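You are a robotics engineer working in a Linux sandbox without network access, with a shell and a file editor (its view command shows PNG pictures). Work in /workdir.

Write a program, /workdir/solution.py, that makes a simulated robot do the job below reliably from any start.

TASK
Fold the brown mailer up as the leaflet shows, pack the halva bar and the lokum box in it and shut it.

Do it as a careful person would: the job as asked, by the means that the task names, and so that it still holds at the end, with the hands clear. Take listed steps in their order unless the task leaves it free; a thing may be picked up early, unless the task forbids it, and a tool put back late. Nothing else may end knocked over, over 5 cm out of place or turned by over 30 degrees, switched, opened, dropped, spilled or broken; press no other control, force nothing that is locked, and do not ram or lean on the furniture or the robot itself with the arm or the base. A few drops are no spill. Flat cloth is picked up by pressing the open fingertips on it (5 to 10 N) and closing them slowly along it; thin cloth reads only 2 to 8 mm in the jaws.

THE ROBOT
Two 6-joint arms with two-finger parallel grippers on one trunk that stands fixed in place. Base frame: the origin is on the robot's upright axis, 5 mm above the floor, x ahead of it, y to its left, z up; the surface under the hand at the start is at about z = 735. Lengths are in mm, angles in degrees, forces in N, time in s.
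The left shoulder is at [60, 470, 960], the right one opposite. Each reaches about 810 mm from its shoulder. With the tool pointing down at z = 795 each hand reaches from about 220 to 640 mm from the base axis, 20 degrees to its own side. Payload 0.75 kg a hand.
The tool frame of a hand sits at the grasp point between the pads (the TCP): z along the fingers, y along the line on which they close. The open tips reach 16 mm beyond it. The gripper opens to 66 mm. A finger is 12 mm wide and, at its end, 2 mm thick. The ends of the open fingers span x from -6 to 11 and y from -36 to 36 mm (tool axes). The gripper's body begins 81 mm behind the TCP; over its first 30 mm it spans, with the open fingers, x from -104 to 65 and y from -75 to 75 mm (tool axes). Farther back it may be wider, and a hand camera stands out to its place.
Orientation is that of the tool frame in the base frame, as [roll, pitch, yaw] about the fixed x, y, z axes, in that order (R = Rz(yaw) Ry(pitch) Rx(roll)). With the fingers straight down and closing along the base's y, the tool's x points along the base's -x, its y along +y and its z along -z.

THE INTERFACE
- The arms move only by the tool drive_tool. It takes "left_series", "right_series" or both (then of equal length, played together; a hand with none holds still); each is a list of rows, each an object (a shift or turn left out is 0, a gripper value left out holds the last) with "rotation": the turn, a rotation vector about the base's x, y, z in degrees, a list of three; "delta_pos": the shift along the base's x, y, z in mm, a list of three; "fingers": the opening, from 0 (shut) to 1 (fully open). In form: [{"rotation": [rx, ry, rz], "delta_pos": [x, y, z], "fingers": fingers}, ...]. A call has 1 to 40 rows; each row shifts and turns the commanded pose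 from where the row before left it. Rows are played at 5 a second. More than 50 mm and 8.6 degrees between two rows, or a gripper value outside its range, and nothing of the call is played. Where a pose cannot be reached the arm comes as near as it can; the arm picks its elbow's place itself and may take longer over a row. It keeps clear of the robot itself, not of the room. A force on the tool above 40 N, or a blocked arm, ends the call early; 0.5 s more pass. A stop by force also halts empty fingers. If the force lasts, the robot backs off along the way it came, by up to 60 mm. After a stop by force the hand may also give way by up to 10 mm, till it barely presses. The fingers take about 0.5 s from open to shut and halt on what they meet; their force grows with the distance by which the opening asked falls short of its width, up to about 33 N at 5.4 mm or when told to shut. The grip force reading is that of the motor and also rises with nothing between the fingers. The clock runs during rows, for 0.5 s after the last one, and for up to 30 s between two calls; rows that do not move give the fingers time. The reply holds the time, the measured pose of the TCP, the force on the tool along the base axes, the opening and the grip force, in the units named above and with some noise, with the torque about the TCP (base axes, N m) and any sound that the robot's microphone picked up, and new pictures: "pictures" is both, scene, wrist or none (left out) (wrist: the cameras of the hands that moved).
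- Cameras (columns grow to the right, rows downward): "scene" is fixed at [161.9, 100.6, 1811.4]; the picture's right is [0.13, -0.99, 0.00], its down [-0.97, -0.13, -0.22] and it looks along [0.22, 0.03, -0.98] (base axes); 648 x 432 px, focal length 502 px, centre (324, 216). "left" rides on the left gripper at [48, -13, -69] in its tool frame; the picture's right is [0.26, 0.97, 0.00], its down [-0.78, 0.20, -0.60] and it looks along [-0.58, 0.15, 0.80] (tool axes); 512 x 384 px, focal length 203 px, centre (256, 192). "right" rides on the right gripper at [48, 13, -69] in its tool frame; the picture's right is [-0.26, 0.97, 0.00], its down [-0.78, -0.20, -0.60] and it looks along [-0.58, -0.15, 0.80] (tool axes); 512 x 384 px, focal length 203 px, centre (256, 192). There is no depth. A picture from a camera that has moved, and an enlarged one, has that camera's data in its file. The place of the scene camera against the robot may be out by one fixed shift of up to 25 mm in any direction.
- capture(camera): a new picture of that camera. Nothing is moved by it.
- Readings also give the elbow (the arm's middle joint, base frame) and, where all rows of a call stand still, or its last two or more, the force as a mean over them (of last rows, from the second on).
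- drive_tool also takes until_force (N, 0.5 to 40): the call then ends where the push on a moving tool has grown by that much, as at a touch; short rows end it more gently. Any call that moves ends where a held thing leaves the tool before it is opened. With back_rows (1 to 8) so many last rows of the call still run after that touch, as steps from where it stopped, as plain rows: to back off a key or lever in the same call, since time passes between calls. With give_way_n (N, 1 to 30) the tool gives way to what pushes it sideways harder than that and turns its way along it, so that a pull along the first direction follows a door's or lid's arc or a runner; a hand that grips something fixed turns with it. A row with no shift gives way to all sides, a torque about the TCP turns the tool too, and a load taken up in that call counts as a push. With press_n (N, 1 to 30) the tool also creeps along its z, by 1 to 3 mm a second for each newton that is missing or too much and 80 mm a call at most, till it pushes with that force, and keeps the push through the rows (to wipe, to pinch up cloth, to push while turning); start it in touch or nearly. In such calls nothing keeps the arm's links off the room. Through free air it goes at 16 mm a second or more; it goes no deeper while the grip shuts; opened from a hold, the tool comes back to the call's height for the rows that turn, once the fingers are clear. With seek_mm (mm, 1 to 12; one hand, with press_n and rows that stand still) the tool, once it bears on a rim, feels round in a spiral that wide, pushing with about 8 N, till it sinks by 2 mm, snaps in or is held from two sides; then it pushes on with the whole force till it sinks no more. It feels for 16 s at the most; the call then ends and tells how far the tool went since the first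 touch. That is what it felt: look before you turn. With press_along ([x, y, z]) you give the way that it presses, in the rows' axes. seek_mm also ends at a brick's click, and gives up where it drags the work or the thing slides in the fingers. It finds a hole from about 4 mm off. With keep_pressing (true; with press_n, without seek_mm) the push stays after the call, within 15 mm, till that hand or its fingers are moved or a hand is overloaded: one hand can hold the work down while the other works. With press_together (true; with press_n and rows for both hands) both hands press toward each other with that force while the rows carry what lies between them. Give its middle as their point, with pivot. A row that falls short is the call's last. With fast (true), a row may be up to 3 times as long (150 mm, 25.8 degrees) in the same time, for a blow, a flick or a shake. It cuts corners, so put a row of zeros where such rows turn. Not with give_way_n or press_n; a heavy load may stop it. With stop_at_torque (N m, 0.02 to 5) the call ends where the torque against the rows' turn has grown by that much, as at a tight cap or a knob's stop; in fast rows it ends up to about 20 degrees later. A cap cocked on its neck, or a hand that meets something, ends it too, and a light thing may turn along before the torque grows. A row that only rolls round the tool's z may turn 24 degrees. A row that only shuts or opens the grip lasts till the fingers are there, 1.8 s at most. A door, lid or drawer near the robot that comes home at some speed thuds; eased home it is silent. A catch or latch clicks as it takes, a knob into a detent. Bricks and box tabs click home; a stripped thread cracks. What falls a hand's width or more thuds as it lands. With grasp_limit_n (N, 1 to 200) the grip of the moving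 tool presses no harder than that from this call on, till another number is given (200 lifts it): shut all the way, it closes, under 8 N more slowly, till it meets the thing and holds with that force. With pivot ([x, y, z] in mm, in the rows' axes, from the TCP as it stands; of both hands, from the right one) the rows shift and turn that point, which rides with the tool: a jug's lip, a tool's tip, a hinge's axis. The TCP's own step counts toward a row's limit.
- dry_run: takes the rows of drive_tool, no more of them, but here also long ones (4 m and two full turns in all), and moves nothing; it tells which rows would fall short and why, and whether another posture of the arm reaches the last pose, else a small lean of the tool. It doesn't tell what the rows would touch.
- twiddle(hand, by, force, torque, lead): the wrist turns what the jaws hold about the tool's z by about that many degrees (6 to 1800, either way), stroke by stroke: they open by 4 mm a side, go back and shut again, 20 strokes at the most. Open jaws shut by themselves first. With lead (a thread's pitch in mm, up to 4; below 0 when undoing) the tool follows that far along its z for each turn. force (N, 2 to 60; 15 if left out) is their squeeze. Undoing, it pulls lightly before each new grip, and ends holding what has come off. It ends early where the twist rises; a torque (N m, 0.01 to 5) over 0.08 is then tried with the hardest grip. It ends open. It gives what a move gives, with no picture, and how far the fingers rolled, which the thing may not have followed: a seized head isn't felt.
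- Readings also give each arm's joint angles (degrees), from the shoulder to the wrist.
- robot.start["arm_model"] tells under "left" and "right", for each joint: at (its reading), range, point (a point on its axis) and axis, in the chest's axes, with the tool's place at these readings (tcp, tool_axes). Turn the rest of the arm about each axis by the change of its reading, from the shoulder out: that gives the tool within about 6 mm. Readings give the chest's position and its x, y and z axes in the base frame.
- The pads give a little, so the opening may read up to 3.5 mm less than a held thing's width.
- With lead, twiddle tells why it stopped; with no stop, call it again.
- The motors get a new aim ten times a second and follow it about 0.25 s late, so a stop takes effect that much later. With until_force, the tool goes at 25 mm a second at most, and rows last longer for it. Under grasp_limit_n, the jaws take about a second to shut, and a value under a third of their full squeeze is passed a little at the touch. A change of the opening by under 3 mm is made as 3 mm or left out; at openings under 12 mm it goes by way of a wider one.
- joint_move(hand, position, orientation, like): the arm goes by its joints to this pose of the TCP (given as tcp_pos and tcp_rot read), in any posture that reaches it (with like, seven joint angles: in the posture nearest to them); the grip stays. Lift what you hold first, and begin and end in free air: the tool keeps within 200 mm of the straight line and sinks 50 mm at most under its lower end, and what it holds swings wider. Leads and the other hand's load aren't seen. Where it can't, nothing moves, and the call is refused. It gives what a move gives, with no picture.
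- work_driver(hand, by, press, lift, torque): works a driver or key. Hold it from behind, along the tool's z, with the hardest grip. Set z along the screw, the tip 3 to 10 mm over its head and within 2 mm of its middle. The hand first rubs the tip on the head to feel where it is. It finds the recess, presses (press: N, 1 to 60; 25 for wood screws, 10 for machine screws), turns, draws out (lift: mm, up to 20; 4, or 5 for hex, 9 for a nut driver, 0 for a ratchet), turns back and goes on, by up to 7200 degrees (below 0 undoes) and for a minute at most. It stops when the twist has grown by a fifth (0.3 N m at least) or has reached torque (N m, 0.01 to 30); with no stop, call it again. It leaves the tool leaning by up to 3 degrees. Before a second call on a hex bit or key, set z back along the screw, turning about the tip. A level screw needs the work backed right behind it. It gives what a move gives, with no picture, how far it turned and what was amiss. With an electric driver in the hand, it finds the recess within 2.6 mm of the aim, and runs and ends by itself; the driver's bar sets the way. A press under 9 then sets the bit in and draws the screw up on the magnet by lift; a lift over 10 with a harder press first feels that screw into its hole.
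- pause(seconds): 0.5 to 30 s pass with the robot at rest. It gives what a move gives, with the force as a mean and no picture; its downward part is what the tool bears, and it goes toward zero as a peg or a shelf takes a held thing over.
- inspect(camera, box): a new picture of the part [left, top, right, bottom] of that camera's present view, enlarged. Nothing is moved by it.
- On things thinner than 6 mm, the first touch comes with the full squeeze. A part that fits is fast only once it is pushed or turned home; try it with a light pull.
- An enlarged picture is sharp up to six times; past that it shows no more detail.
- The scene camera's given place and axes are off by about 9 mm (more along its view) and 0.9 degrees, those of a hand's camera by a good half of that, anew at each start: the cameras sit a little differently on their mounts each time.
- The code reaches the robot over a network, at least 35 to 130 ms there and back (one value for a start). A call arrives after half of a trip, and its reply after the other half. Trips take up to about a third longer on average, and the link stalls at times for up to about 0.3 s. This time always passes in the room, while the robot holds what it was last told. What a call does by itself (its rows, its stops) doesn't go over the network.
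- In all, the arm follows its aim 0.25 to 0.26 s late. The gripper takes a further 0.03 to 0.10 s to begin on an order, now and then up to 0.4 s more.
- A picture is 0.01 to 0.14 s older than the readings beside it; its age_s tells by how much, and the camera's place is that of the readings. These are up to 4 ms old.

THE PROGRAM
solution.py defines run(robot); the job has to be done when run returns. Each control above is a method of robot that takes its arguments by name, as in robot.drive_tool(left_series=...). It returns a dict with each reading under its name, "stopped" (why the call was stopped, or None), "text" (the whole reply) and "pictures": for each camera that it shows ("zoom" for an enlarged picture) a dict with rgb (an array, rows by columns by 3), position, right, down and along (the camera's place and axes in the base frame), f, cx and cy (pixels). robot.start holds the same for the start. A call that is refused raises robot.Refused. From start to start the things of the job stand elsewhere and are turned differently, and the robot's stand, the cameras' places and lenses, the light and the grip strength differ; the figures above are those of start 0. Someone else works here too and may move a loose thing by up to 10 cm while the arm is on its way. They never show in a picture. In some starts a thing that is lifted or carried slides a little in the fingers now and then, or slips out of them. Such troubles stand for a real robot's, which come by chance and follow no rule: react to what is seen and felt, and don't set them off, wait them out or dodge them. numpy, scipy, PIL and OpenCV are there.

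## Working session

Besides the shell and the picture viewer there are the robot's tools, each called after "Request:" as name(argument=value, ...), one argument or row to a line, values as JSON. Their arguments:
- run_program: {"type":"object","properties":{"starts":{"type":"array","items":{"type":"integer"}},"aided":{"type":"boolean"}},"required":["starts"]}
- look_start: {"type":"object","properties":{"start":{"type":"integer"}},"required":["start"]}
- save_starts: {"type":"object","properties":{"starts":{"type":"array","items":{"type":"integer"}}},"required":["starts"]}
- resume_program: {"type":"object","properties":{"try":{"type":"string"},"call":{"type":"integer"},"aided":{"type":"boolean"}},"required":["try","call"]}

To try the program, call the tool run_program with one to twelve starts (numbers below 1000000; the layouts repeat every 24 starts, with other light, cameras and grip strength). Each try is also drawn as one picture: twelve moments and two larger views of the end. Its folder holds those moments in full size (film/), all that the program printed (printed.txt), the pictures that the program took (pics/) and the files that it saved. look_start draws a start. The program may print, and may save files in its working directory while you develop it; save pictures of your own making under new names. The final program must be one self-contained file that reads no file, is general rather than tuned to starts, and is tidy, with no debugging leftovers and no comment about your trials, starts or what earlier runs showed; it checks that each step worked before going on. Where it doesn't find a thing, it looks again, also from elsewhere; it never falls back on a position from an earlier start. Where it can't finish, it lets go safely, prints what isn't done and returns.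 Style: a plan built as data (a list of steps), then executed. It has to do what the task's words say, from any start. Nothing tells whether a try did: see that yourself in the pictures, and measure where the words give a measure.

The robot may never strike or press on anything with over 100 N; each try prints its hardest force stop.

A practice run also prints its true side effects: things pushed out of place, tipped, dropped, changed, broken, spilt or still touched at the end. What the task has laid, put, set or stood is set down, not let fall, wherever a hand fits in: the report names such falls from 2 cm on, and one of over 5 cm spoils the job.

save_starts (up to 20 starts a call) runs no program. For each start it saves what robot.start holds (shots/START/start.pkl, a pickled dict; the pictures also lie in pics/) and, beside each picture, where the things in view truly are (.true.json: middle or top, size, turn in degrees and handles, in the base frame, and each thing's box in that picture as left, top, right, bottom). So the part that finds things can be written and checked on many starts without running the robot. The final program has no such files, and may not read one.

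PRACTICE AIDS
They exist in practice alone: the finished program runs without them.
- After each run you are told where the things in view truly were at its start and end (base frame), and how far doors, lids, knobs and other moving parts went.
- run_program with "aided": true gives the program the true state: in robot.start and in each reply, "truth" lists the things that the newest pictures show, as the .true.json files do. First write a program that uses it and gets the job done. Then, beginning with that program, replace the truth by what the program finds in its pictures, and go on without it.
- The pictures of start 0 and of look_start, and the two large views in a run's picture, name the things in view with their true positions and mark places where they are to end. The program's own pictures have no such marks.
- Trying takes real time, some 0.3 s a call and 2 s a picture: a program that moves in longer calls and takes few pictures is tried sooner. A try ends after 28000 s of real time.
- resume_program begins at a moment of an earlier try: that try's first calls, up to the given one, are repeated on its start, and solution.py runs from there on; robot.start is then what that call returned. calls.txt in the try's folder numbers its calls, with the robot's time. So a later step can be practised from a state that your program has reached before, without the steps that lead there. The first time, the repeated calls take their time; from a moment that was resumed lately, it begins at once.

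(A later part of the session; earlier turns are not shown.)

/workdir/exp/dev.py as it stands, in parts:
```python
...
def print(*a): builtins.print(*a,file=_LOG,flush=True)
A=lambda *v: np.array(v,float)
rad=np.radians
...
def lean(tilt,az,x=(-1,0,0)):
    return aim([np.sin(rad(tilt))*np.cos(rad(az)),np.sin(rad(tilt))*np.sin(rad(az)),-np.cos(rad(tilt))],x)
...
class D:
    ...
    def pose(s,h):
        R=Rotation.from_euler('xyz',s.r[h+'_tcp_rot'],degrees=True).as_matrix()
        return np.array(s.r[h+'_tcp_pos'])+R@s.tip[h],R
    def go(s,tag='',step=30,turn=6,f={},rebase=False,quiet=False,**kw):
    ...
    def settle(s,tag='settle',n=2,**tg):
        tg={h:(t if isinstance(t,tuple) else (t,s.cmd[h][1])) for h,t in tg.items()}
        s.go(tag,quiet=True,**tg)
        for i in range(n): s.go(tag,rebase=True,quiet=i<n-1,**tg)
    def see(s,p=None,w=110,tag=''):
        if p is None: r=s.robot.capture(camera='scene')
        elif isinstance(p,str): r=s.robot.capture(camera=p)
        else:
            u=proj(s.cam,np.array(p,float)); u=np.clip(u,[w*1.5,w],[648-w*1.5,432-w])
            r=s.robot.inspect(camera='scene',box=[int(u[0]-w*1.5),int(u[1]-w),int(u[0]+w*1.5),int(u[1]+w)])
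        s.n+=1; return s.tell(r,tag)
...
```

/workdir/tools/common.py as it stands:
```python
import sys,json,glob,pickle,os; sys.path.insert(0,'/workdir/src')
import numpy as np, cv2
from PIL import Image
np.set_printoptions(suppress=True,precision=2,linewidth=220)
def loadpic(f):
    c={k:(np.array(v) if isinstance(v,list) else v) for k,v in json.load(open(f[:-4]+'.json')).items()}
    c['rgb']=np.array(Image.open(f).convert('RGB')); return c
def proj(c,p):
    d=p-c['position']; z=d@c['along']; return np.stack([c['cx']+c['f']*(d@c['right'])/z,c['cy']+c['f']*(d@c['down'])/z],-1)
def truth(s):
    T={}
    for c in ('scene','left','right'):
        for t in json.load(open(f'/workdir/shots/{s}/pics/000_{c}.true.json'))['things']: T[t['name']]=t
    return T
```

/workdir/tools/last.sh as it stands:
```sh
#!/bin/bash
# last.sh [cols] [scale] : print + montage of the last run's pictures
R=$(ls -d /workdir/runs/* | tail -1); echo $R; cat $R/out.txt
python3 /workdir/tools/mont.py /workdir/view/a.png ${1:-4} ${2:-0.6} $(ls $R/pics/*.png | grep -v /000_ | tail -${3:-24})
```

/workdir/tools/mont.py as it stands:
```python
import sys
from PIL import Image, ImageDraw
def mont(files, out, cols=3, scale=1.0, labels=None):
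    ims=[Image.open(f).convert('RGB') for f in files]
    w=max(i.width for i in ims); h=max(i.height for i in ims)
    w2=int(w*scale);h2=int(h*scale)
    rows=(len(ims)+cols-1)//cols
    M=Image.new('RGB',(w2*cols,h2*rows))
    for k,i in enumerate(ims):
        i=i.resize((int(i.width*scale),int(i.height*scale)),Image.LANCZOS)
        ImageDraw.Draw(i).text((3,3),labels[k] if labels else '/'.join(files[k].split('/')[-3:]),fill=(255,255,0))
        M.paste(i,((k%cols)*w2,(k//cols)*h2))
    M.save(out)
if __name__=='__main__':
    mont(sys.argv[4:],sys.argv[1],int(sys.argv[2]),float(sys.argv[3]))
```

Request:
resume_program(
  try="010_start16",
  call=4,
  aided=true,
)

```text
start 16: the program ran to its end; ended at 55 s after 50 calls; force stops 0; side effects: sweet box back is still touched; sweet box right back ear is still touched; picture: runs/011_start16/film.png
truly, at the start (base frame, mm): brown mailer middle [293.0, -2.0, 738.0], turned -90.0 degrees; halva bar middle [266.0, 358.0, 745.0], turned -101.0 degrees; brown mailer inside top [297.0, -2.0, 739.0], turned -90.0 degrees; lokum box middle [466.0, -291.0, 746.0], turned -17.0 degrees; brown mailer right back ear middle [382.0, -123.0, 738.0], turned to 0.0 degrees (shut 90.0, open 0.0); brown mailer right outer wall middle [293.0, -131.0, 738.0], turned to -0.0 degrees (shut 90.0, open 0.0); brown mailer right wall top middle [294.0, -165.0, 738.0], turned to 0.0 degrees (shut 90.0, open 0.0); brown mailer right inner wall middle [294.0, -199.0, 738.0], turned to 0.0 degrees (shut 90.0, open 0.0); brown mailer back wall middle [382.0, -2.0, 738.0], turned to -0.0 degrees (shut 90.0, open 0.0); brown mailer right front ear middle [205.0, -124.0, 738.0], turned to -0.0 degrees (shut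 90.0, open 0.0); brown mailer right lid wing middle [472.0, -111.0, 738.0], turned to 0.0 degrees (shut 90.0, open 0.0); brown mailer lid middle [470.0, -2.0, 738.0], turned to -0.0 degrees (shut 90.0, open 0.0); brown mailer front wall middle [204.0, -3.0, 738.0], turned to 0.0 degrees (shut 90.0, open 0.0); brown mailer left back ear middle [380.0, 119.0, 738.0], turned to 0.0 degrees (shut 90.0, open 0.0); brown mailer left outer wall middle [292.0, 127.0, 738.0], turned to -0.0 degrees (shut 90.0, open 0.0); brown mailer left wall top middle [292.0, 160.0, 738.0], turned to 0.0 degrees (shut 90.0, open 0.0)
truly, at the end (base frame, mm): brown mailer middle [308.0, -8.0, 738.0], turned -87.0 degrees; halva bar middle [266.0, 358.0, 745.0], turned -101.0 degrees; brown mailer inside top [312.0, -7.0, 739.0], turned -87.0 degrees; lokum box middle [466.0, -291.0, 746.0], turned -17.0 degrees; brown mailer right back ear middle [401.0, -98.0, 764.0], turned to 89.7 degrees (shut 90.0, open 0.0); brown mailer left back ear middle [390.0, 118.0, 738.0], turned to 0.1 degrees (shut 90.0, open 0.0); brown mailer back wall middle [398.0, -3.0, 738.0], turned to -0.0 degrees (shut 90.0, open 0.0); brown mailer right outer wall middle [315.0, -136.0, 738.0], turned to 0.0 degrees (shut 90.0, open 0.0); brown mailer left lid wing middle [481.0, 111.0, 738.0], turned to 0.0 degrees (shut 90.0, open 0.0); brown mailer lid middle [485.0, 2.0, 738.0], turned to 0.0 degrees (shut 90.0, open 0.0); brown mailer right lid wing middle [492.0, -108.0, 738.0], turned to 0.0 degrees (shut 90.0, open 0.0); brown mailer right wall top middle [317.0, -170.0, 738.0], turned to -0.0 degrees (shut 90.0, open 0.0); brown mailer left outer wall middle [301.0, 121.0, 738.0], turned to 0.0 degrees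 (shut 90.0, open 0.0); brown mailer right inner wall middle [318.0, -204.0, 738.0], turned to -0.0 degrees (shut 90.0, open 0.0); brown mailer left wall top middle [300.0, 155.0, 738.0], turned to -0.0 degrees (shut 90.0, open 0.0); brown mailer left inner wall middle [298.0, 188.0, 738.0], turned to -0.0 degrees (shut 90.0, open 0.0)
truly, parts that move: brown mailer right back ear turns from 90 (shut) to 0 (open) degrees: 0 at the start, 0 to 97.3 on the way, 89.7 at the end; brown mailer right outer wall turns from 90 (shut) to 0 (open) degrees: -0 at the start, -0 to -0 on the way, 0 at the end; brown mailer right wall top turns from 90 (shut) to 0 (open) degrees: 0 at the start, 0 to 0 on the way, -0 at the end; brown mailer right inner wall turns from 90 (shut) to 0 (open) degrees: 0 at the start, 0 to 0 on the way, -0 at the end; brown mailer back wall turns from 90 (shut) to 0 (open) degrees: -0 at the start, -0 to -0 on the way, -0 at the end; brown mailer right front ear turns from 90 (shut) to 0 (open) degrees: -0 at the start, -0 to -0 on the way, 0 at the end; brown mailer right lid wing turns from 90 (shut) to 0 (open) degrees: 0 at the start, 0 to 0 on the way, 0 at the end; brown mailer lid turns from 90 (shut) to 0 (open) degrees: -0 at the start, -0 to -0 on the way, 0 at the end
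```

```bash
cd /workdir; tools/last.sh 5 0.6
```

```text
/workdir/runs/011_start16
1    SEE  ([298.0, -9.0, 738.0], -90.0, 0) 
3 settle r [ 383.6 -169.9  744.3] e[ 0.6 -1.9 -1.7] F[-4.7, -5.1, 1.9] w26.0
4 press r [ 383.9 -169.   734.6] e[  0.9  -1.  -11.4] F[-5.1, -5.5, 8.5] w26.5
5    SEE  ([298.0, -9.0, 738.0], -90.0, 0) 
6 in r [ 384.3 -155.9  734.7] e[ 1.3 -7.9  4.3] F[-11.1, -13.2, 14.6] w27.0
7    SEE  ([298.0, -9.0, 738.0], -90.0, 0) 
8 arc r [ 384.9 -154.4  734.6] e[ 1.9 -6.4  0.3] F[-9.6, -12.8, 9.1] w27.0
9    SEE  ([298.0, -9.0, 738.0], -90.0, 0) 
10 arc r [ 385.8 -154.3  734.5] e[ 2.8 -6.6 -3.8] F[-9.7, -14.6, 5.7] w27.2
11    SEE  ([298.0, -9.0, 738.0], -90.0, 0) 
12 arc r [ 387.6 -153.8  735.9] e[ 4.6 -6.6 -6.4] F[-8.3, -14.8, 2.5] w27.2
13    SEE  ([299.0, -9.0, 738.0], -89.0, 0) RbE=1
14 arc r [ 389.4 -153.1  737.9] e[ 6.4 -6.7 -8.3] F[-6.9, -16.4, 2.8] w27.5
15    SEE  ([300.0, -9.0, 738.0], -89.0, 0) RbE=4
16 arc r [ 391.5 -151.5  741.6] e[ 8.5 -6.7 -9.9] F[-7.7, -17.6, 2.1] w27.8
17    SEE  ([302.0, -8.0, 738.0], -89.0, 0) RbE=7
18 arc r [ 393.1 -150.3  744.6] e[ 10.1  -7.5 -12. ] F[-7.7, -17.3, 1.6] w27.8
19    SEE  ([303.0, -8.0, 738.0], -89.0, 0) RbE=11
20 arc r [ 395.6 -148.7  748.2] e[ 12.6  -8.6 -13.2] F[-6.4, -19.2, 2.4] w28.0
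21    SEE  ([304.0, -7.0, 738.0], -88.0, 0) RbE=14
22 arc r [ 397.8 -146.8  751.8] e[ 14.8  -9.7 -14.2] F[-6.5, -20.6, 3.7] w28.0
23    SEE  ([306.0, -7.0, 738.0], -88.0, 0) RbE=19
24 out r [ 385.5 -139.4  762.8] e[-12.3  32.4   1. ] F[7.5, 6.4, -4.4] w26.0
25    SEE  ([306.0, -7.0, 738.0], -88.0, 0) RbE=4
27 settle r [ 383.4 -165.   748.3] e[0.4 3.  2.3] F[5.0, 4.3, -6.0] w26.0
28 press r [ 384.3 -163.8  733.2] e[  1.3   4.2 -12.8] F[-6.6, -7.3, 18.9] w26.2
29    SEE  ([306.0, -7.0, 738.0], -88.0, 0) RbE=4
30 in r [ 385.7 -151.8  733.6] e[ 2.7 -3.8  4.6] F[-5.3, -6.5, 3.2] w26.0
31    SEE  ([306.0, -8.0, 738.0], -88.0, 0) RbE=4
32 arc r [ 388.3 -149.1  734.7] e[ 5.3 -1.1  1.8] F[-6.8, -9.7, 4.1] w26.8
33    SEE  ([306.0, -8.0, 738.0], -88.0, 0) RbE=10
34 arc r [ 389.3 -135.5  739.5] e[ 6.3 12.3  2.6] F[-4.0, -8.1, 3.7] w26.2
35    SEE  ([306.0, -8.0, 738.0], -88.0, 0) RbE=30
36 arc r [ 387.2 -120.8  742.8] e[ 4.2 26.4  1.9] F[-5.9, -7.2, 2.4] w26.2
37    SEE  ([306.0, -8.0, 738.0], -88.0, 0) RbE=44
38 arc r [ 386.8 -108.2  743.6] e[ 3.8 38.1 -1.2] F[-6.2, -7.3, 2.2] w26.0
39    SEE  ([306.0, -8.0, 738.0], -88.0, 0) RbE=56
40 arc r [ 389.6 -101.2  740.9] e[ 6.6 43.6 -9.2] F[-7.0, -13.4, 3.7] w27.0
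41    SEE  ([306.0, -8.0, 738.0], -88.0, 0) RbE=69
42 arc r [390.6 -96.5 742.5] e[  7.6  46.3 -12.7] F[-9.2, -16.5, 4.6] w27.5
43    SEE  ([306.0, -8.0, 738.0], -88.0, 0) RbE=96
44 arc r [393.  -95.8 742.3] e[ 10.   44.4 -17.7] F[-9.2, -17.3, 2.9] w27.8
45    SEE  ([308.0, -8.0, 738.0], -87.0, 0) RbE=97
46 arc r [395.9 -95.  742.4] e[ 12.9  42.1 -22.2] F[-8.6, -18.6, 1.5] w28.0
47    SEE  ([309.0, -9.0, 738.0], -86.0, 0) RbE=97
   ! ['stopped in row 1 (right hand): the held thing left the tool; the commanded pose is now the measured one']
48 out r [386.6 -97.9 753.5] e[0. 0. 0.] F[0.7, 1.2, 0.5] w26.2
49    SEE  ([308.0, -8.0, 738.0], -87.0, 0) RbE=90
```

View /workdir/view/a.png

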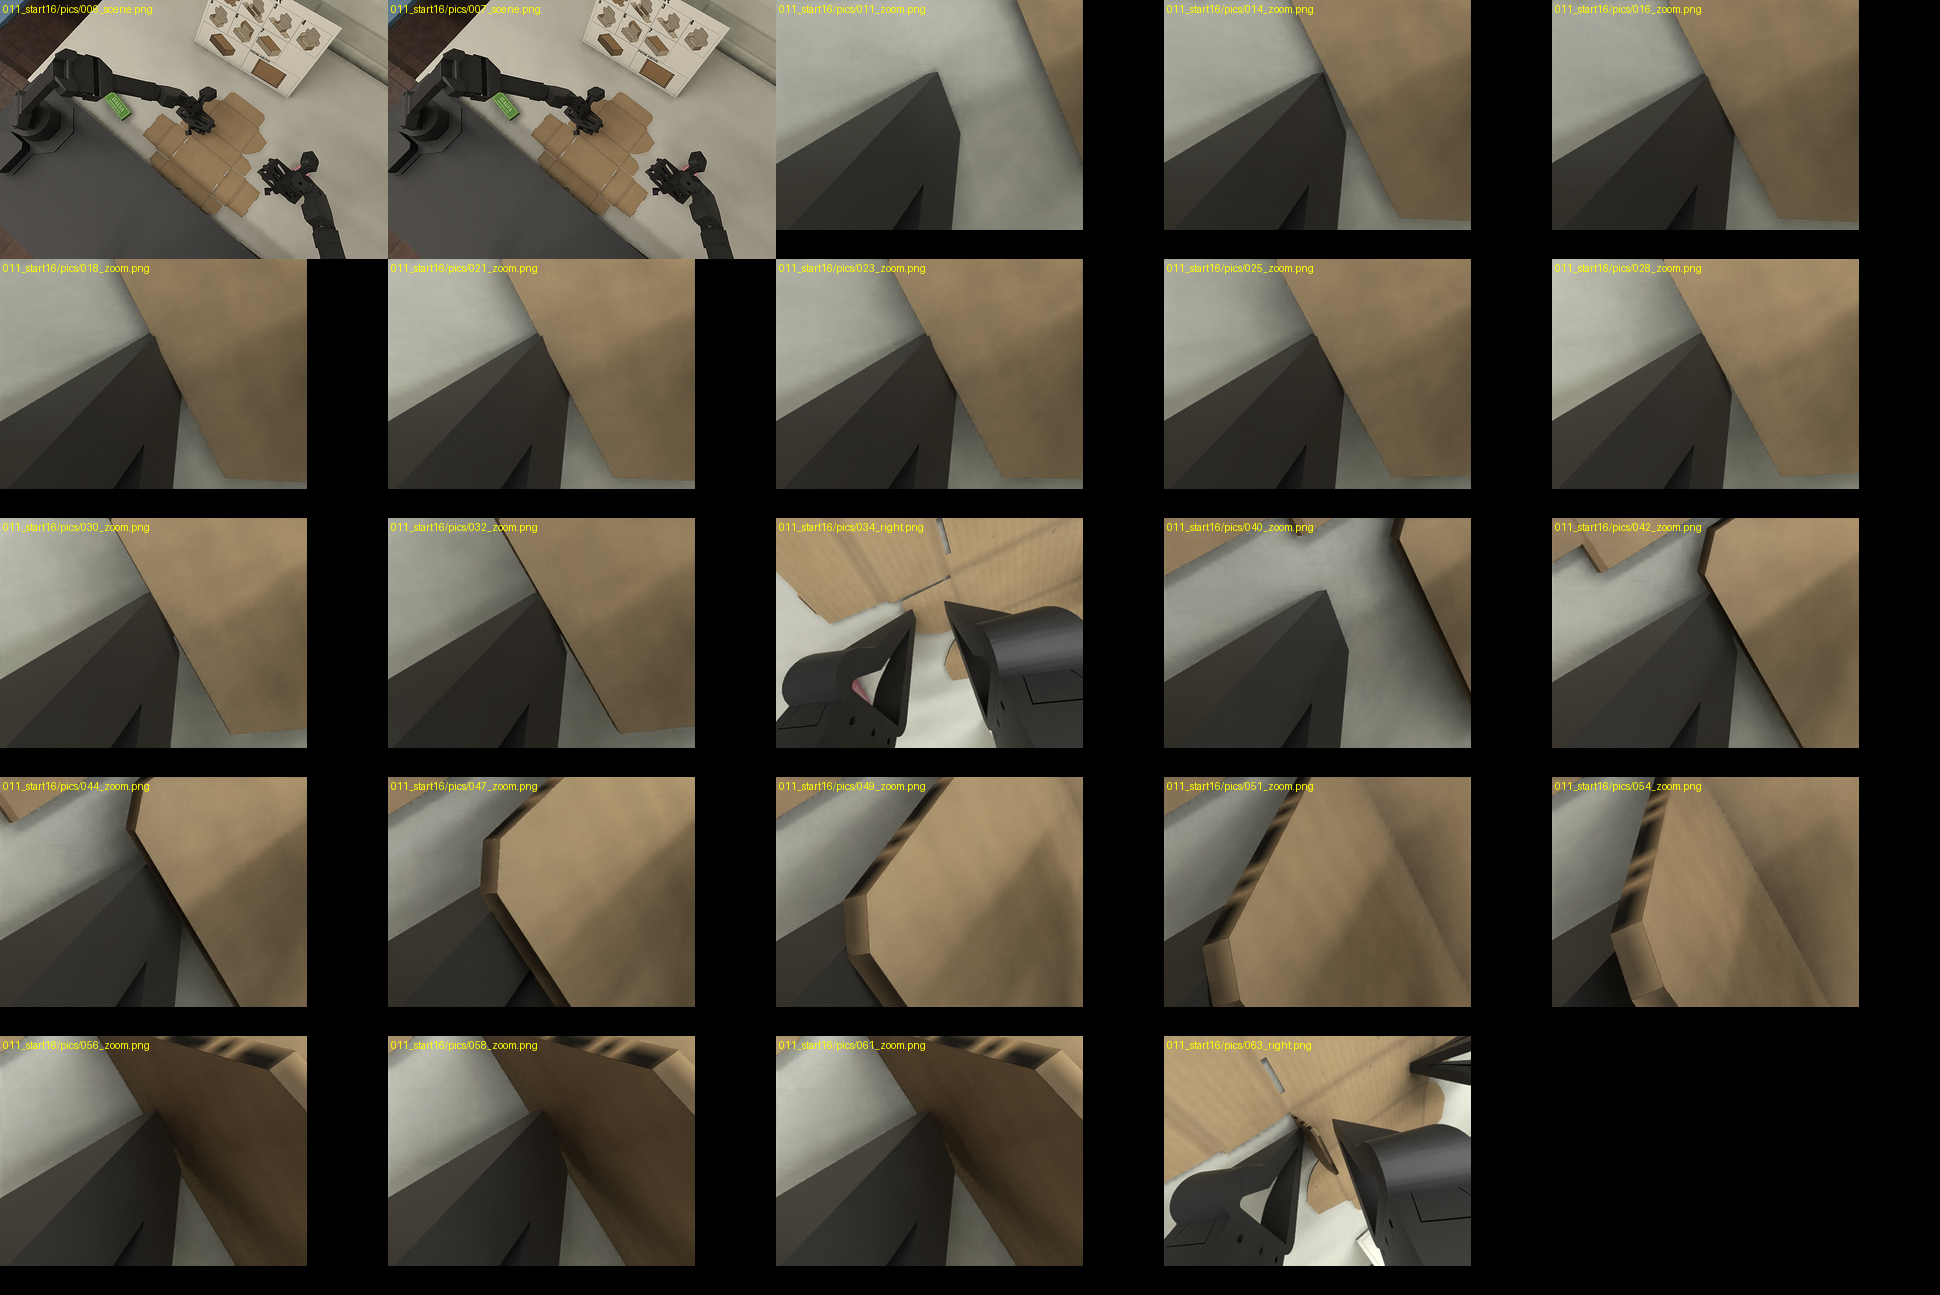

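```bash
cd /workdir; tail -3 runs/011_start16/calls.txt; cat > exp/e2.py <<'E'
def run(robot):
    d=D(robot); Z=736.
    X=394; H=-98; z0=734
    d.go('out',right=d.pose('right')[0]+[0,0,50],f={'right':.7}); d.see('right')
    for t in (3,10,30): robot.pause(seconds=t); d.see('right',tag=t)
    arc=lambda a,r: A(X,H+2-r*np.cos(rad(a)),z0+4+r*np.sin(rad(a)))
    d.go(right=(arc(70,85),lean(25,90)),f={'right':0},quiet=True)
    d.go(right=arc(30,75),quiet=True)
    d.settle(right=arc(30,44),n=1)
    for top in (100,120,140,160):
        d.go('arc',right=[(arc(a,44),lean(min(max(25,a-70),45),90)) for a in np.arange(30,top+1,10)],step=8); d.see('right',tag='held')
        if top==120: robot.pause(seconds=20)
        d.go('back',right=[(arc(a,44),lean(min(max(25,a-70),45),90)) for a in np.arange(top,29,-10)],step=8,quiet=True); an=d.see('right',tag='free')
        robot.pause(seconds=10); d.see('right',tag='10s')
    robot.pause(seconds=30); d.see('right',tag='40s')
    robot.pause(seconds=30); d.see('right',tag='70s')
E
cat src/kin.py exp/dev.py exp/e2.py > solution.py
```

```text
52 53.4 s inspect
53 54.8 s drive_tool
54 55.0 s capture
```

Request:
resume_program(
  try="011_start16",
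  call=54,
  aided=true,
)

```text
start 16: the program ran to its end; ended at 256 s after 42 calls; force stops 0; side effects: sweet box back is still touched; sweet box right back ear is still touched; picture: runs/012_start16/film.png
truly, at the start (base frame, mm): brown mailer middle [293.0, -2.0, 738.0], turned -90.0 degrees; halva bar middle [266.0, 358.0, 745.0], turned -101.0 degrees; brown mailer inside top [297.0, -2.0, 739.0], turned -90.0 degrees; lokum box middle [466.0, -291.0, 746.0], turned -17.0 degrees; brown mailer right back ear middle [382.0, -123.0, 738.0], turned to 0.0 degrees (shut 90.0, open 0.0); brown mailer right outer wall middle [293.0, -131.0, 738.0], turned to -0.0 degrees (shut 90.0, open 0.0); brown mailer right wall top middle [294.0, -165.0, 738.0], turned to 0.0 degrees (shut 90.0, open 0.0); brown mailer right inner wall middle [294.0, -199.0, 738.0], turned to 0.0 degrees (shut 90.0, open 0.0); brown mailer back wall middle [382.0, -2.0, 738.0], turned to -0.0 degrees (shut 90.0, open 0.0); brown mailer right front ear middle [205.0, -124.0, 738.0], turned to -0.0 degrees (shut 90.0, open 0.0); brown mailer right lid wing middle [472.0, -111.0, 738.0], turned to 0.0 degrees (shut 90.0, open 0.0); brown mailer lid middle [470.0, -2.0, 738.0], turned to -0.0 degrees (shut 90.0, open 0.0); brown mailer front wall middle [204.0, -3.0, 738.0], turned to 0.0 degrees (shut 90.0, open 0.0); brown mailer left back ear middle [380.0, 119.0, 738.0], turned to 0.0 degrees (shut 90.0, open 0.0); brown mailer left outer wall middle [292.0, 127.0, 738.0], turned to -0.0 degrees (shut 90.0, open 0.0); brown mailer left wall top middle [292.0, 160.0, 738.0], turned to 0.0 degrees (shut 90.0, open 0.0)
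truly, at the end (base frame, mm): brown mailer middle [309.0, -10.0, 738.0], turned -87.0 degrees; halva bar middle [266.0, 358.0, 745.0], turned -101.0 degrees; brown mailer inside top [313.0, -10.0, 739.0], turned -87.0 degrees; lokum box middle [466.0, -291.0, 746.0], turned -17.0 degrees; brown mailer right back ear middle [403.0, -121.0, 754.0], turned to 38.8 degrees (shut 90.0, open 0.0); brown mailer left back ear middle [391.0, 116.0, 738.0], turned to 0.1 degrees (shut 90.0, open 0.0); brown mailer back wall middle [399.0, -5.0, 738.0], turned to -0.0 degrees (shut 90.0, open 0.0); brown mailer right outer wall middle [316.0, -139.0, 738.0], turned to 0.0 degrees (shut 90.0, open 0.0); brown mailer left lid wing middle [481.0, 109.0, 738.0], turned to 0.1 degrees (shut 90.0, open 0.0); brown mailer right wall top middle [318.0, -173.0, 738.0], turned to -0.0 degrees (shut 90.0, open 0.0); brown mailer right lid wing middle [493.0, -110.0, 738.0], turned to 0.1 degrees (shut 90.0, open 0.0); brown mailer lid middle [486.0, -1.0, 738.0], turned to 0.0 degrees (shut 90.0, open 0.0); brown mailer left outer wall middle [302.0, 119.0, 738.0], turned to 0.0 degrees (shut 90.0, open 0.0); brown mailer right inner wall middle [320.0, -206.0, 738.0], turned to -0.0 degrees (shut 90.0, open 0.0); brown mailer left wall top middle [300.0, 152.0, 738.0], turned to -0.0 degrees (shut 90.0, open 0.0); brown mailer left inner wall middle [298.0, 186.0, 738.0], turned to 0.0 degrees (shut 90.0, open 0.0)
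truly, parts that move: brown mailer right back ear turns from 90 (shut) to 0 (open) degrees: 0 at the start, 0 to 149.9 on the way, 38.8 at the end; brown mailer right outer wall turns from 90 (shut) to 0 (open) degrees: -0 at the start, -0 to -0 on the way, 0 at the end; brown mailer right wall top turns from 90 (shut) to 0 (open) degrees: 0 at the start, 0 to 0 on the way, -0 at the end; brown mailer right inner wall turns from 90 (shut) to 0 (open) degrees: 0 at the start, 0 to 0 on the way, -0 at the end; brown mailer back wall turns from 90 (shut) to 0 (open) degrees: -0 at the start, -0 to -0 on the way, -0 at the end; brown mailer right front ear turns from 90 (shut) to 0 (open) degrees: -0 at the start, -0 to -0 on the way, 0 at the end; brown mailer right lid wing turns from 90 (shut) to 0 (open) degrees: 0 at the start, 0 to 0.1 on the way, 0.1 at the end; brown mailer lid turns from 90 (shut) to 0 (open) degrees: -0 at the start, -0 to -0 on the way, 0 at the end
```

```bash
cd /workdir; tools/last.sh 5 0.6
```

```text
/workdir/runs/012_start16
1 out r [383.5 -88.9 798.7] e[ -3.4  -2.9 -10.4] F[1.6, 1.8, -5.3] w46.2
2    SEE  ([308.0, -8.0, 738.0], -87.0, 0) RbE=55
3    SEE 3 ([308.0, -8.0, 738.0], -87.0, 0) RbE=55
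4    SEE 10 ([308.0, -8.0, 738.0], -87.0, 0) RbE=55
5    SEE 30 ([308.0, -8.0, 738.0], -87.0, 0) RbE=55
9 settle r [ 395.8 -134.5  760. ] e[ 1.8 -0.4 -0. ] F[-4.9, -5.1, 3.1] w0.0
10 arc r [397.6 -82.7 781.5] e[3.6 5.7 0.1] F[0.3, 0.9, 3.1] w0.0
11    SEE held ([308.0, -8.0, 738.0], -87.0, 0) RbE=108
13    SEE free ([308.0, -8.0, 738.0], -87.0, 0) RbE=58
14    SEE 10s ([309.0, -8.0, 738.0], -87.0, 0) RbE=58
15 arc r [396.9 -68.8 777.9] e[2.9 5.2 1.8] F[1.3, 0.7, 3.9] w0.0
16    SEE held ([309.0, -8.0, 738.0], -87.0, 0) RbE=121
18    SEE free ([309.0, -8.0, 738.0], -87.0, 0) RbE=71
19    SEE 10s ([309.0, -8.0, 738.0], -87.0, 0) RbE=71
20 arc r [397.8 -62.8 764.4] e[ 3.8 -0.5 -1.9] F[-4.7, -4.8, 4.9] w0.0
21    SEE held ([309.0, -9.0, 738.0], -87.0, 0) RbE=136
23    SEE free ([309.0, -9.0, 738.0], -87.0, 0) RbE=76
24    SEE 10s ([309.0, -9.0, 738.0], -87.0, 0) RbE=76
25 arc r [392.6 -45.3 758.6] e[-1.4  9.4  5.5] F[-3.5, 0.2, 7.1] w0.0
26    SEE held ([309.0, -9.0, 738.0], -87.0, 0) RbE=150
28    SEE free ([309.0, -10.0, 738.0], -87.0, 0) RbE=40
29    SEE 10s ([309.0, -10.0, 738.0], -87.0, 0) RbE=39
30    SEE 40s ([309.0, -10.0, 738.0], -87.0, 0) RbE=39
31    SEE 70s ([309.0, -10.0, 738.0], -87.0, 0) RbE=39
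```

```bash
cd /workdir
cat > tools/top.py <<'E'
from common import *
ims=[]
for s in range(24):
    T=truth(s); z=T['brown mailer']['centre'][2]
    c=loadpic(f'/workdir/shots/{s}/pics/000_scene.png')
    S=5.
    Y,X=np.meshgrid(np.arange(800,-800,-S),np.arange(1000,-50,-S))
    u=(proj(c,np.stack([X,Y,X*0+z],-1))-.5).astype(np.float32)
    im=cv2.remap(cv2.GaussianBlur(c['rgb'],(0,0),.7),u[...,0],u[...,1],cv2.INTER_LINEAR)
    for x in range(0,1000,200):
        for y in range(-600,601,200): cv2.circle(im,(int((800-y)/S),int((1000-x)/S)),2,(255,0,0) if y==0 else (0,0,255),-1)
    cv2.putText(im,str(s),(3,14),0,.5,(255,255,0)); ims.append(im)
Image.fromarray(np.vstack([np.hstack(ims[i:i+6]) for i in range(0,24,6)])).save('/workdir/view/a.png')
E
python3 tools/top.py; for g in osmesa egl; do MUJOCO_GL=$g python3 -c "
import mujoco
m=mujoco.MjModel.from_xml_string('<mujoco><worldbody><geom size=\"1\"/></worldbody></mujoco>'); r=mujoco.Renderer(m); d=mujoco.MjData(m); mujoco.mj_forward(m,d); r.update_scene(d); print('$g',r.render().mean())" 2>&1 | tail -1; done
```

```text
AttributeError: 'NoneType' object has no attribute 'glGetError'
AttributeError: 'NoneType' object has no attribute 'eglQueryString'
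```

View /workdir/view/a.png

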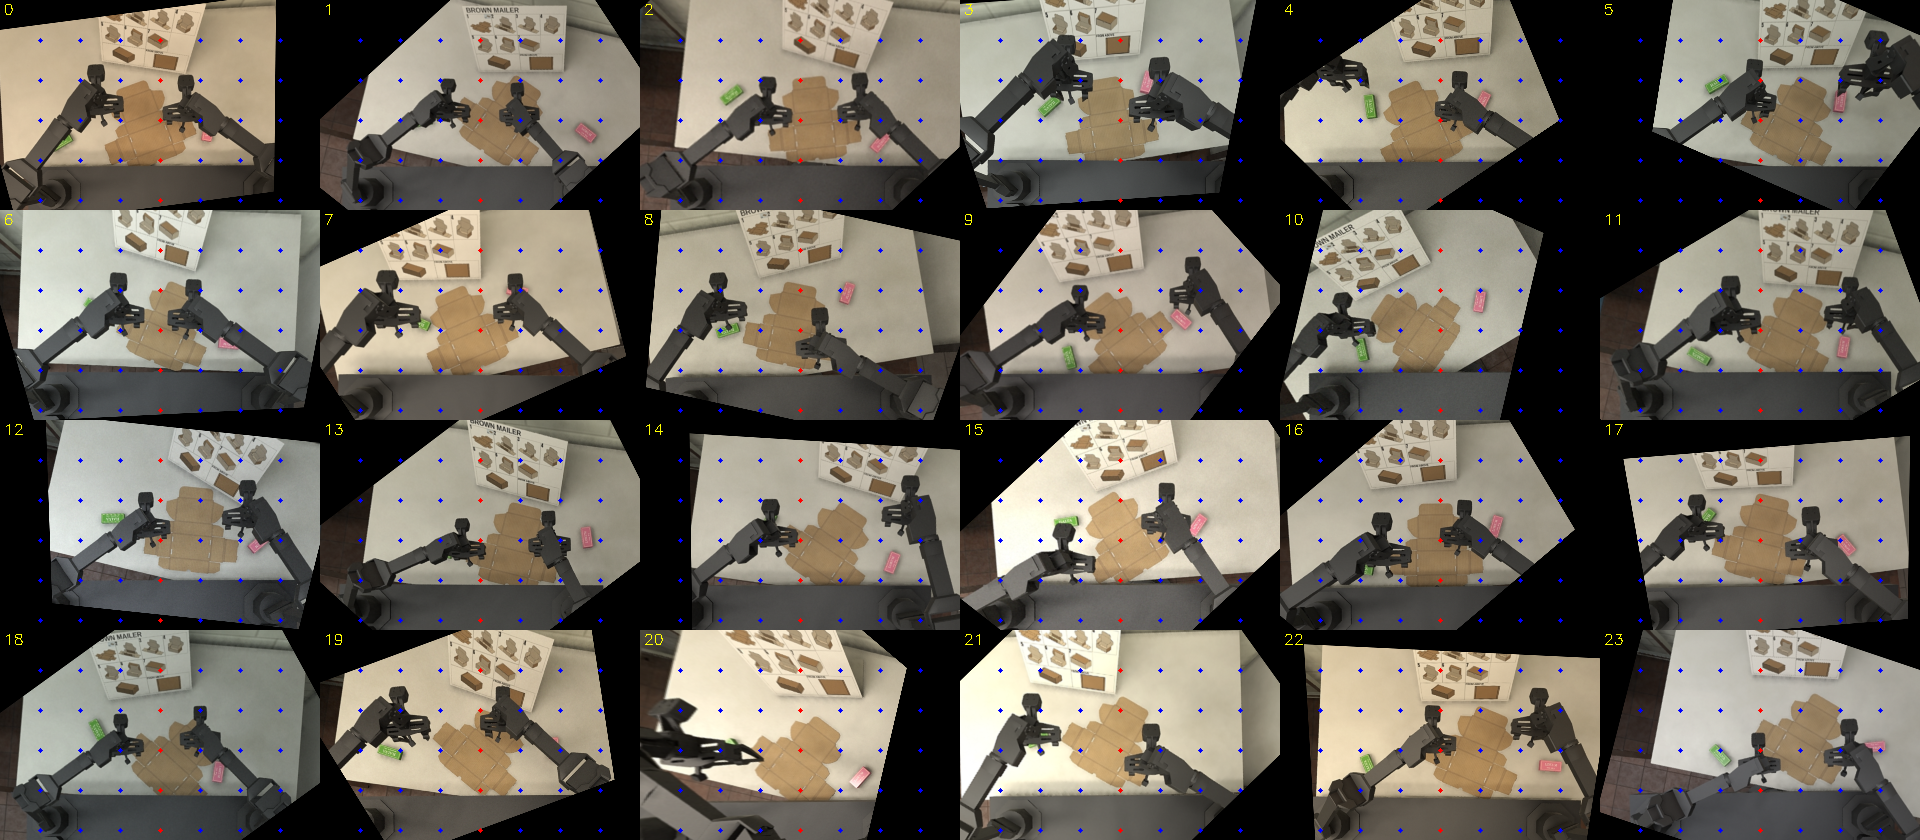

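```bash
cd /workdir && ls && cat src/kin.py && cat exp/dev.py && ls exp runs tools
```

```text
exp
pics
runs
shots
solution.py
src
start0
tools
view
import numpy as np
from scipy.spatial.transform import Rotation

SIDE = {'left': -1.0, 'right': 1.0}
UPPER, UPPER_BEND, FORE, HAND = np.hypot(300, 60), np.arctan2(60, 300), 300.0, 200.0
LIMITS = np.radians([[-175, 175], [-104, 70], [2, 178], [-175, 175], [-105, 126], [-175, 175]])

def rx(a):
    c, s = np.cos(a), np.sin(a)
    return np.array([[1, 0, 0], [0, c, -s], [0, s, c]])

def ry(a):
    c, s = np.cos(a), np.sin(a)
    return np.array([[c, 0, s], [0, 1, 0], [-s, 0, c]])

def rz(a):
    c, s = np.cos(a), np.sin(a)
    return np.array([[c, -s, 0], [s, c, 0], [0, 0, 1]])

def shoulder(side):
    return np.array([60.0, -470.0 * SIDE[side], 960.0])

def forward(side, q):
    s = SIDE[side]
    upper = rz(s * q[0]) @ ry(q[1])
    fore = upper @ ry(q[2])
    R = fore @ rz(s * q[3]) @ ry(q[4]) @ rz(s * q[5])
    return shoulder(side) + upper @ [60, 0, 300] + fore[:, 2] * FORE + R[:, 2] * HAND, R

def inverse(side, p, R, like=None):
    s = SIDE[side]
    w = p - R[:, 2] * HAND - shoulder(side)
    az, flat, d = np.arctan2(w[1], w[0]), np.hypot(w[0], w[1]), np.linalg.norm(w)
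    bend = np.arccos(np.clip((d * d - UPPER ** 2 - FORE ** 2) / (2 * UPPER * FORE), -1, 1))
    lean = np.arctan2(flat, w[2]) - np.arctan2(FORE * np.sin(bend), UPPER + FORE * np.cos(bend))
    M = (rz(az) @ ry(lean + bend)).T @ R
    a, b, c = np.arctan2(M[1, 2], M[0, 2]), np.arccos(np.clip(M[2, 2], -1, 1)), np.arctan2(M[2, 1], -M[2, 0])
    q = np.array([s * az, lean - UPPER_BEND, bend + UPPER_BEND, s * a, b, s * c])
    if like is not None:
        f = q.copy()
        f[3:] = q[3] - np.pi * np.sign(q[3]), -b, q[5] - np.pi * np.sign(q[5])
        if np.abs(f - like).sum() < np.abs(q - like).sum():
            return f
    return q
import pickle,builtins
_LOG=open('out.txt','w')
def print(*a): builtins.print(*a,file=_LOG,flush=True)
A=lambda *v: np.array(v,float)
rad=np.radians
np.set_printoptions(suppress=True,precision=1,linewidth=200)
TIP=16.0
def aim(z,x):
    z=np.array(z,float); z/=np.linalg.norm(z); x=np.array(x,float); x-=z*(x@z); x/=np.linalg.norm(x)
    return np.column_stack([x,np.cross(z,x),z])
def lean(tilt,az,x=(-1,0,0)):
    return aim([np.sin(rad(tilt))*np.cos(rad(az)),np.sin(rad(tilt))*np.sin(rad(az)),-np.cos(rad(tilt))],x)
def proj(c,p):
    d=p-c['position']; z=d@c['along']; return np.array([c['cx']+c['f']*(d@c['right'])/z,c['cy']+c['f']*(d@c['down'])/z])
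SH={'left':'L','right':'R','outer':'o','inner':'i','wall':'W','top':'t','back':'b','front':'f','ear':'E','lid':'lid','wing':'wg','tuck':'tuck','flap':''}
class D:
    def __init__(s,robot):
        s.robot=robot; s.r=robot.start; s.tip={h:A(0,0,16) for h in SIDE}; s.cmd={h:s.pose(h) for h in SIDE}; s.log=[]; s.n=0
        s.cam=robot.start.get('pictures',{}).get('scene') or robot.capture(camera='scene')['pictures']['scene']
    def pose(s,h):
        R=Rotation.from_euler('xyz',s.r[h+'_tcp_rot'],degrees=True).as_matrix()
        return np.array(s.r[h+'_tcp_pos'])+R@s.tip[h],R
    def go(s,tag='',step=30,turn=6,f={},rebase=False,quiet=False,**kw):
        paths={h:kw.pop(h) for h in SIDE if h in kw}
        paths={h:(w if isinstance(w,list) else [w]) for h,w in paths.items()}
        if rebase:
            for h in paths: s.cmd[h]=s.pose(h)
        rows={h:[] for h in paths}
        for k in range(max(map(len,paths.values()))):
            n=1
            tg={h:w[min(k,len(w)-1)] for h,w in paths.items()}
            tg={h:(t if isinstance(t,tuple) else (t,s.cmd[h][1])) for h,t in tg.items()}
            for h,(p,R) in tg.items():
                n=max(n,int(np.ceil(np.linalg.norm(p-s.cmd[h][0])/step)),int(np.ceil(np.degrees(Rotation.from_matrix(R@s.cmd[h][1].T).magnitude())/turn)))
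            for h,(p,R) in tg.items():
                p0,R0=s.cmd[h]; rv=Rotation.from_matrix(R@R0.T).as_rotvec()/n; dR=Rotation.from_rotvec(rv).as_matrix()
                for i in range(n):
                    R1=dR@R0
                    row={'delta_pos':((p-p0)/n-(R1-R0)@s.tip[h]).tolist(),'rotation':np.degrees(rv).tolist()}
                    if h in f: row['fingers']=f[h]
                    rows[h].append(row); R0=R1
                s.cmd[h]=(np.array(p,float),R)
        N=len(next(iter(rows.values())))
        for i in range(0,N,40):
            s.r=s.robot.drive_tool(**{h+'_series':r[i:i+40] for h,r in rows.items()},**kw); s.n+=1
            ex=[l for l in s.r['text'].split('\n') if not l.startswith(('time_s','left_','right_','chest','stops so far','left joints','right joints'))]
            if ex or s.r['stopped']: print('   !',ex)
            if s.r['stopped']:
                for h in paths: s.cmd[h]=s.pose(h)
                if 'passed its limit' in s.r['text']: raise RuntimeError('force stop '+tag)
                break
        s.log.append(dict(tag=tag,cmd=dict(s.cmd),r={k:v for k,v in s.r.items() if k!='pictures'}))
        if not quiet: print(s.n,tag,*[f"{h[0]} {s.pose(h)[0]} e{s.pose(h)[0]-s.cmd[h][0]} F{s.r[h+'_ft_force']} w{s.r[h+'_width']}" for h in paths])
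        return s.r
    def settle(s,tag='settle',n=2,**tg):
        tg={h:(t if isinstance(t,tuple) else (t,s.cmd[h][1])) for h,t in tg.items()}
        s.go(tag,quiet=True,**tg)
        for i in range(n): s.go(tag,rebase=True,quiet=i<n-1,**tg)
    def see(s,p=None,w=110,tag=''):
        if p is None: r=s.robot.capture(camera='scene')
        elif isinstance(p,str): r=s.robot.capture(camera=p)
        else:
            u=proj(s.cam,np.array(p,float)); u=np.clip(u,[w*1.5,w],[648-w*1.5,432-w])
            r=s.robot.inspect(camera='scene',box=[int(u[0]-w*1.5),int(u[1]-w),int(u[0]+w*1.5),int(u[1]+w)])
        s.n+=1; return s.tell(r,tag)
    def tell(s,r,tag=''):
        T={t['name']:t for t in r.get('truth',[])}
        m=T.get('brown mailer'); s.T=T
        ang={''.join(SH[w] for w in n.split()[2:]):t['now'] for n,t in sorted(T.items()) if 'now' in t}
        print(s.n,'   SEE',tag,m and (m['centre'],m['yaw'],m['tilt']),' '.join(f'{k}={v:.0f}' for k,v in ang.items() if abs(v)>.4))
        return ang
    def press(s,h,n=3,rows=8,keep=False,along=(0,0,-1),**kw):
        if keep: kw['keep_pressing']=True
        s.go('press',press_n=n,press_along=list(along),**{h:[s.cmd[h]]*rows},**kw)
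        a=np.array(along,float); s.cmd[h]=(s.cmd[h][0]+a*((s.pose(h)[0]-s.cmd[h][0])@a+2.5+n/4),s.cmd[h][1])
        return s.pose(h)[0]
    def settip(s,h,t):
        p,R=s.cmd[h]; s.cmd[h]=(p+R@(t-s.tip[h]),R); s.tip[h]=t
    def tipview(s,h,w=32,tag=''):
        sg=SIDE[h]; c=dict(position=A(48,13*sg,-69),right=A(-.26*sg,.97,0),down=A(-.78,-.2*sg,-.6),along=A(-.58,-.15*sg,.8),f=203.4,cx=256,cy=192)
        u=proj(c,s.tip[h]+[6,0,0])
        r=s.robot.inspect(camera=h,box=[int(u[0]-w*4/3),int(u[1]-w),int(u[0]+w*4/3),int(u[1]+w)]); s.n+=1
        return s.tell(r,tag)
exp:
dev.py
e1.py
e2.py

runs:
003_start5
004_start16
005_start16
006_start16
007_start16
008_start16
009_start16
010_start16
011_start16
012_start16

tools:
an1.py
an2.py
an3.py
common.py
last.sh
mont.py
rect.py
top.py
```

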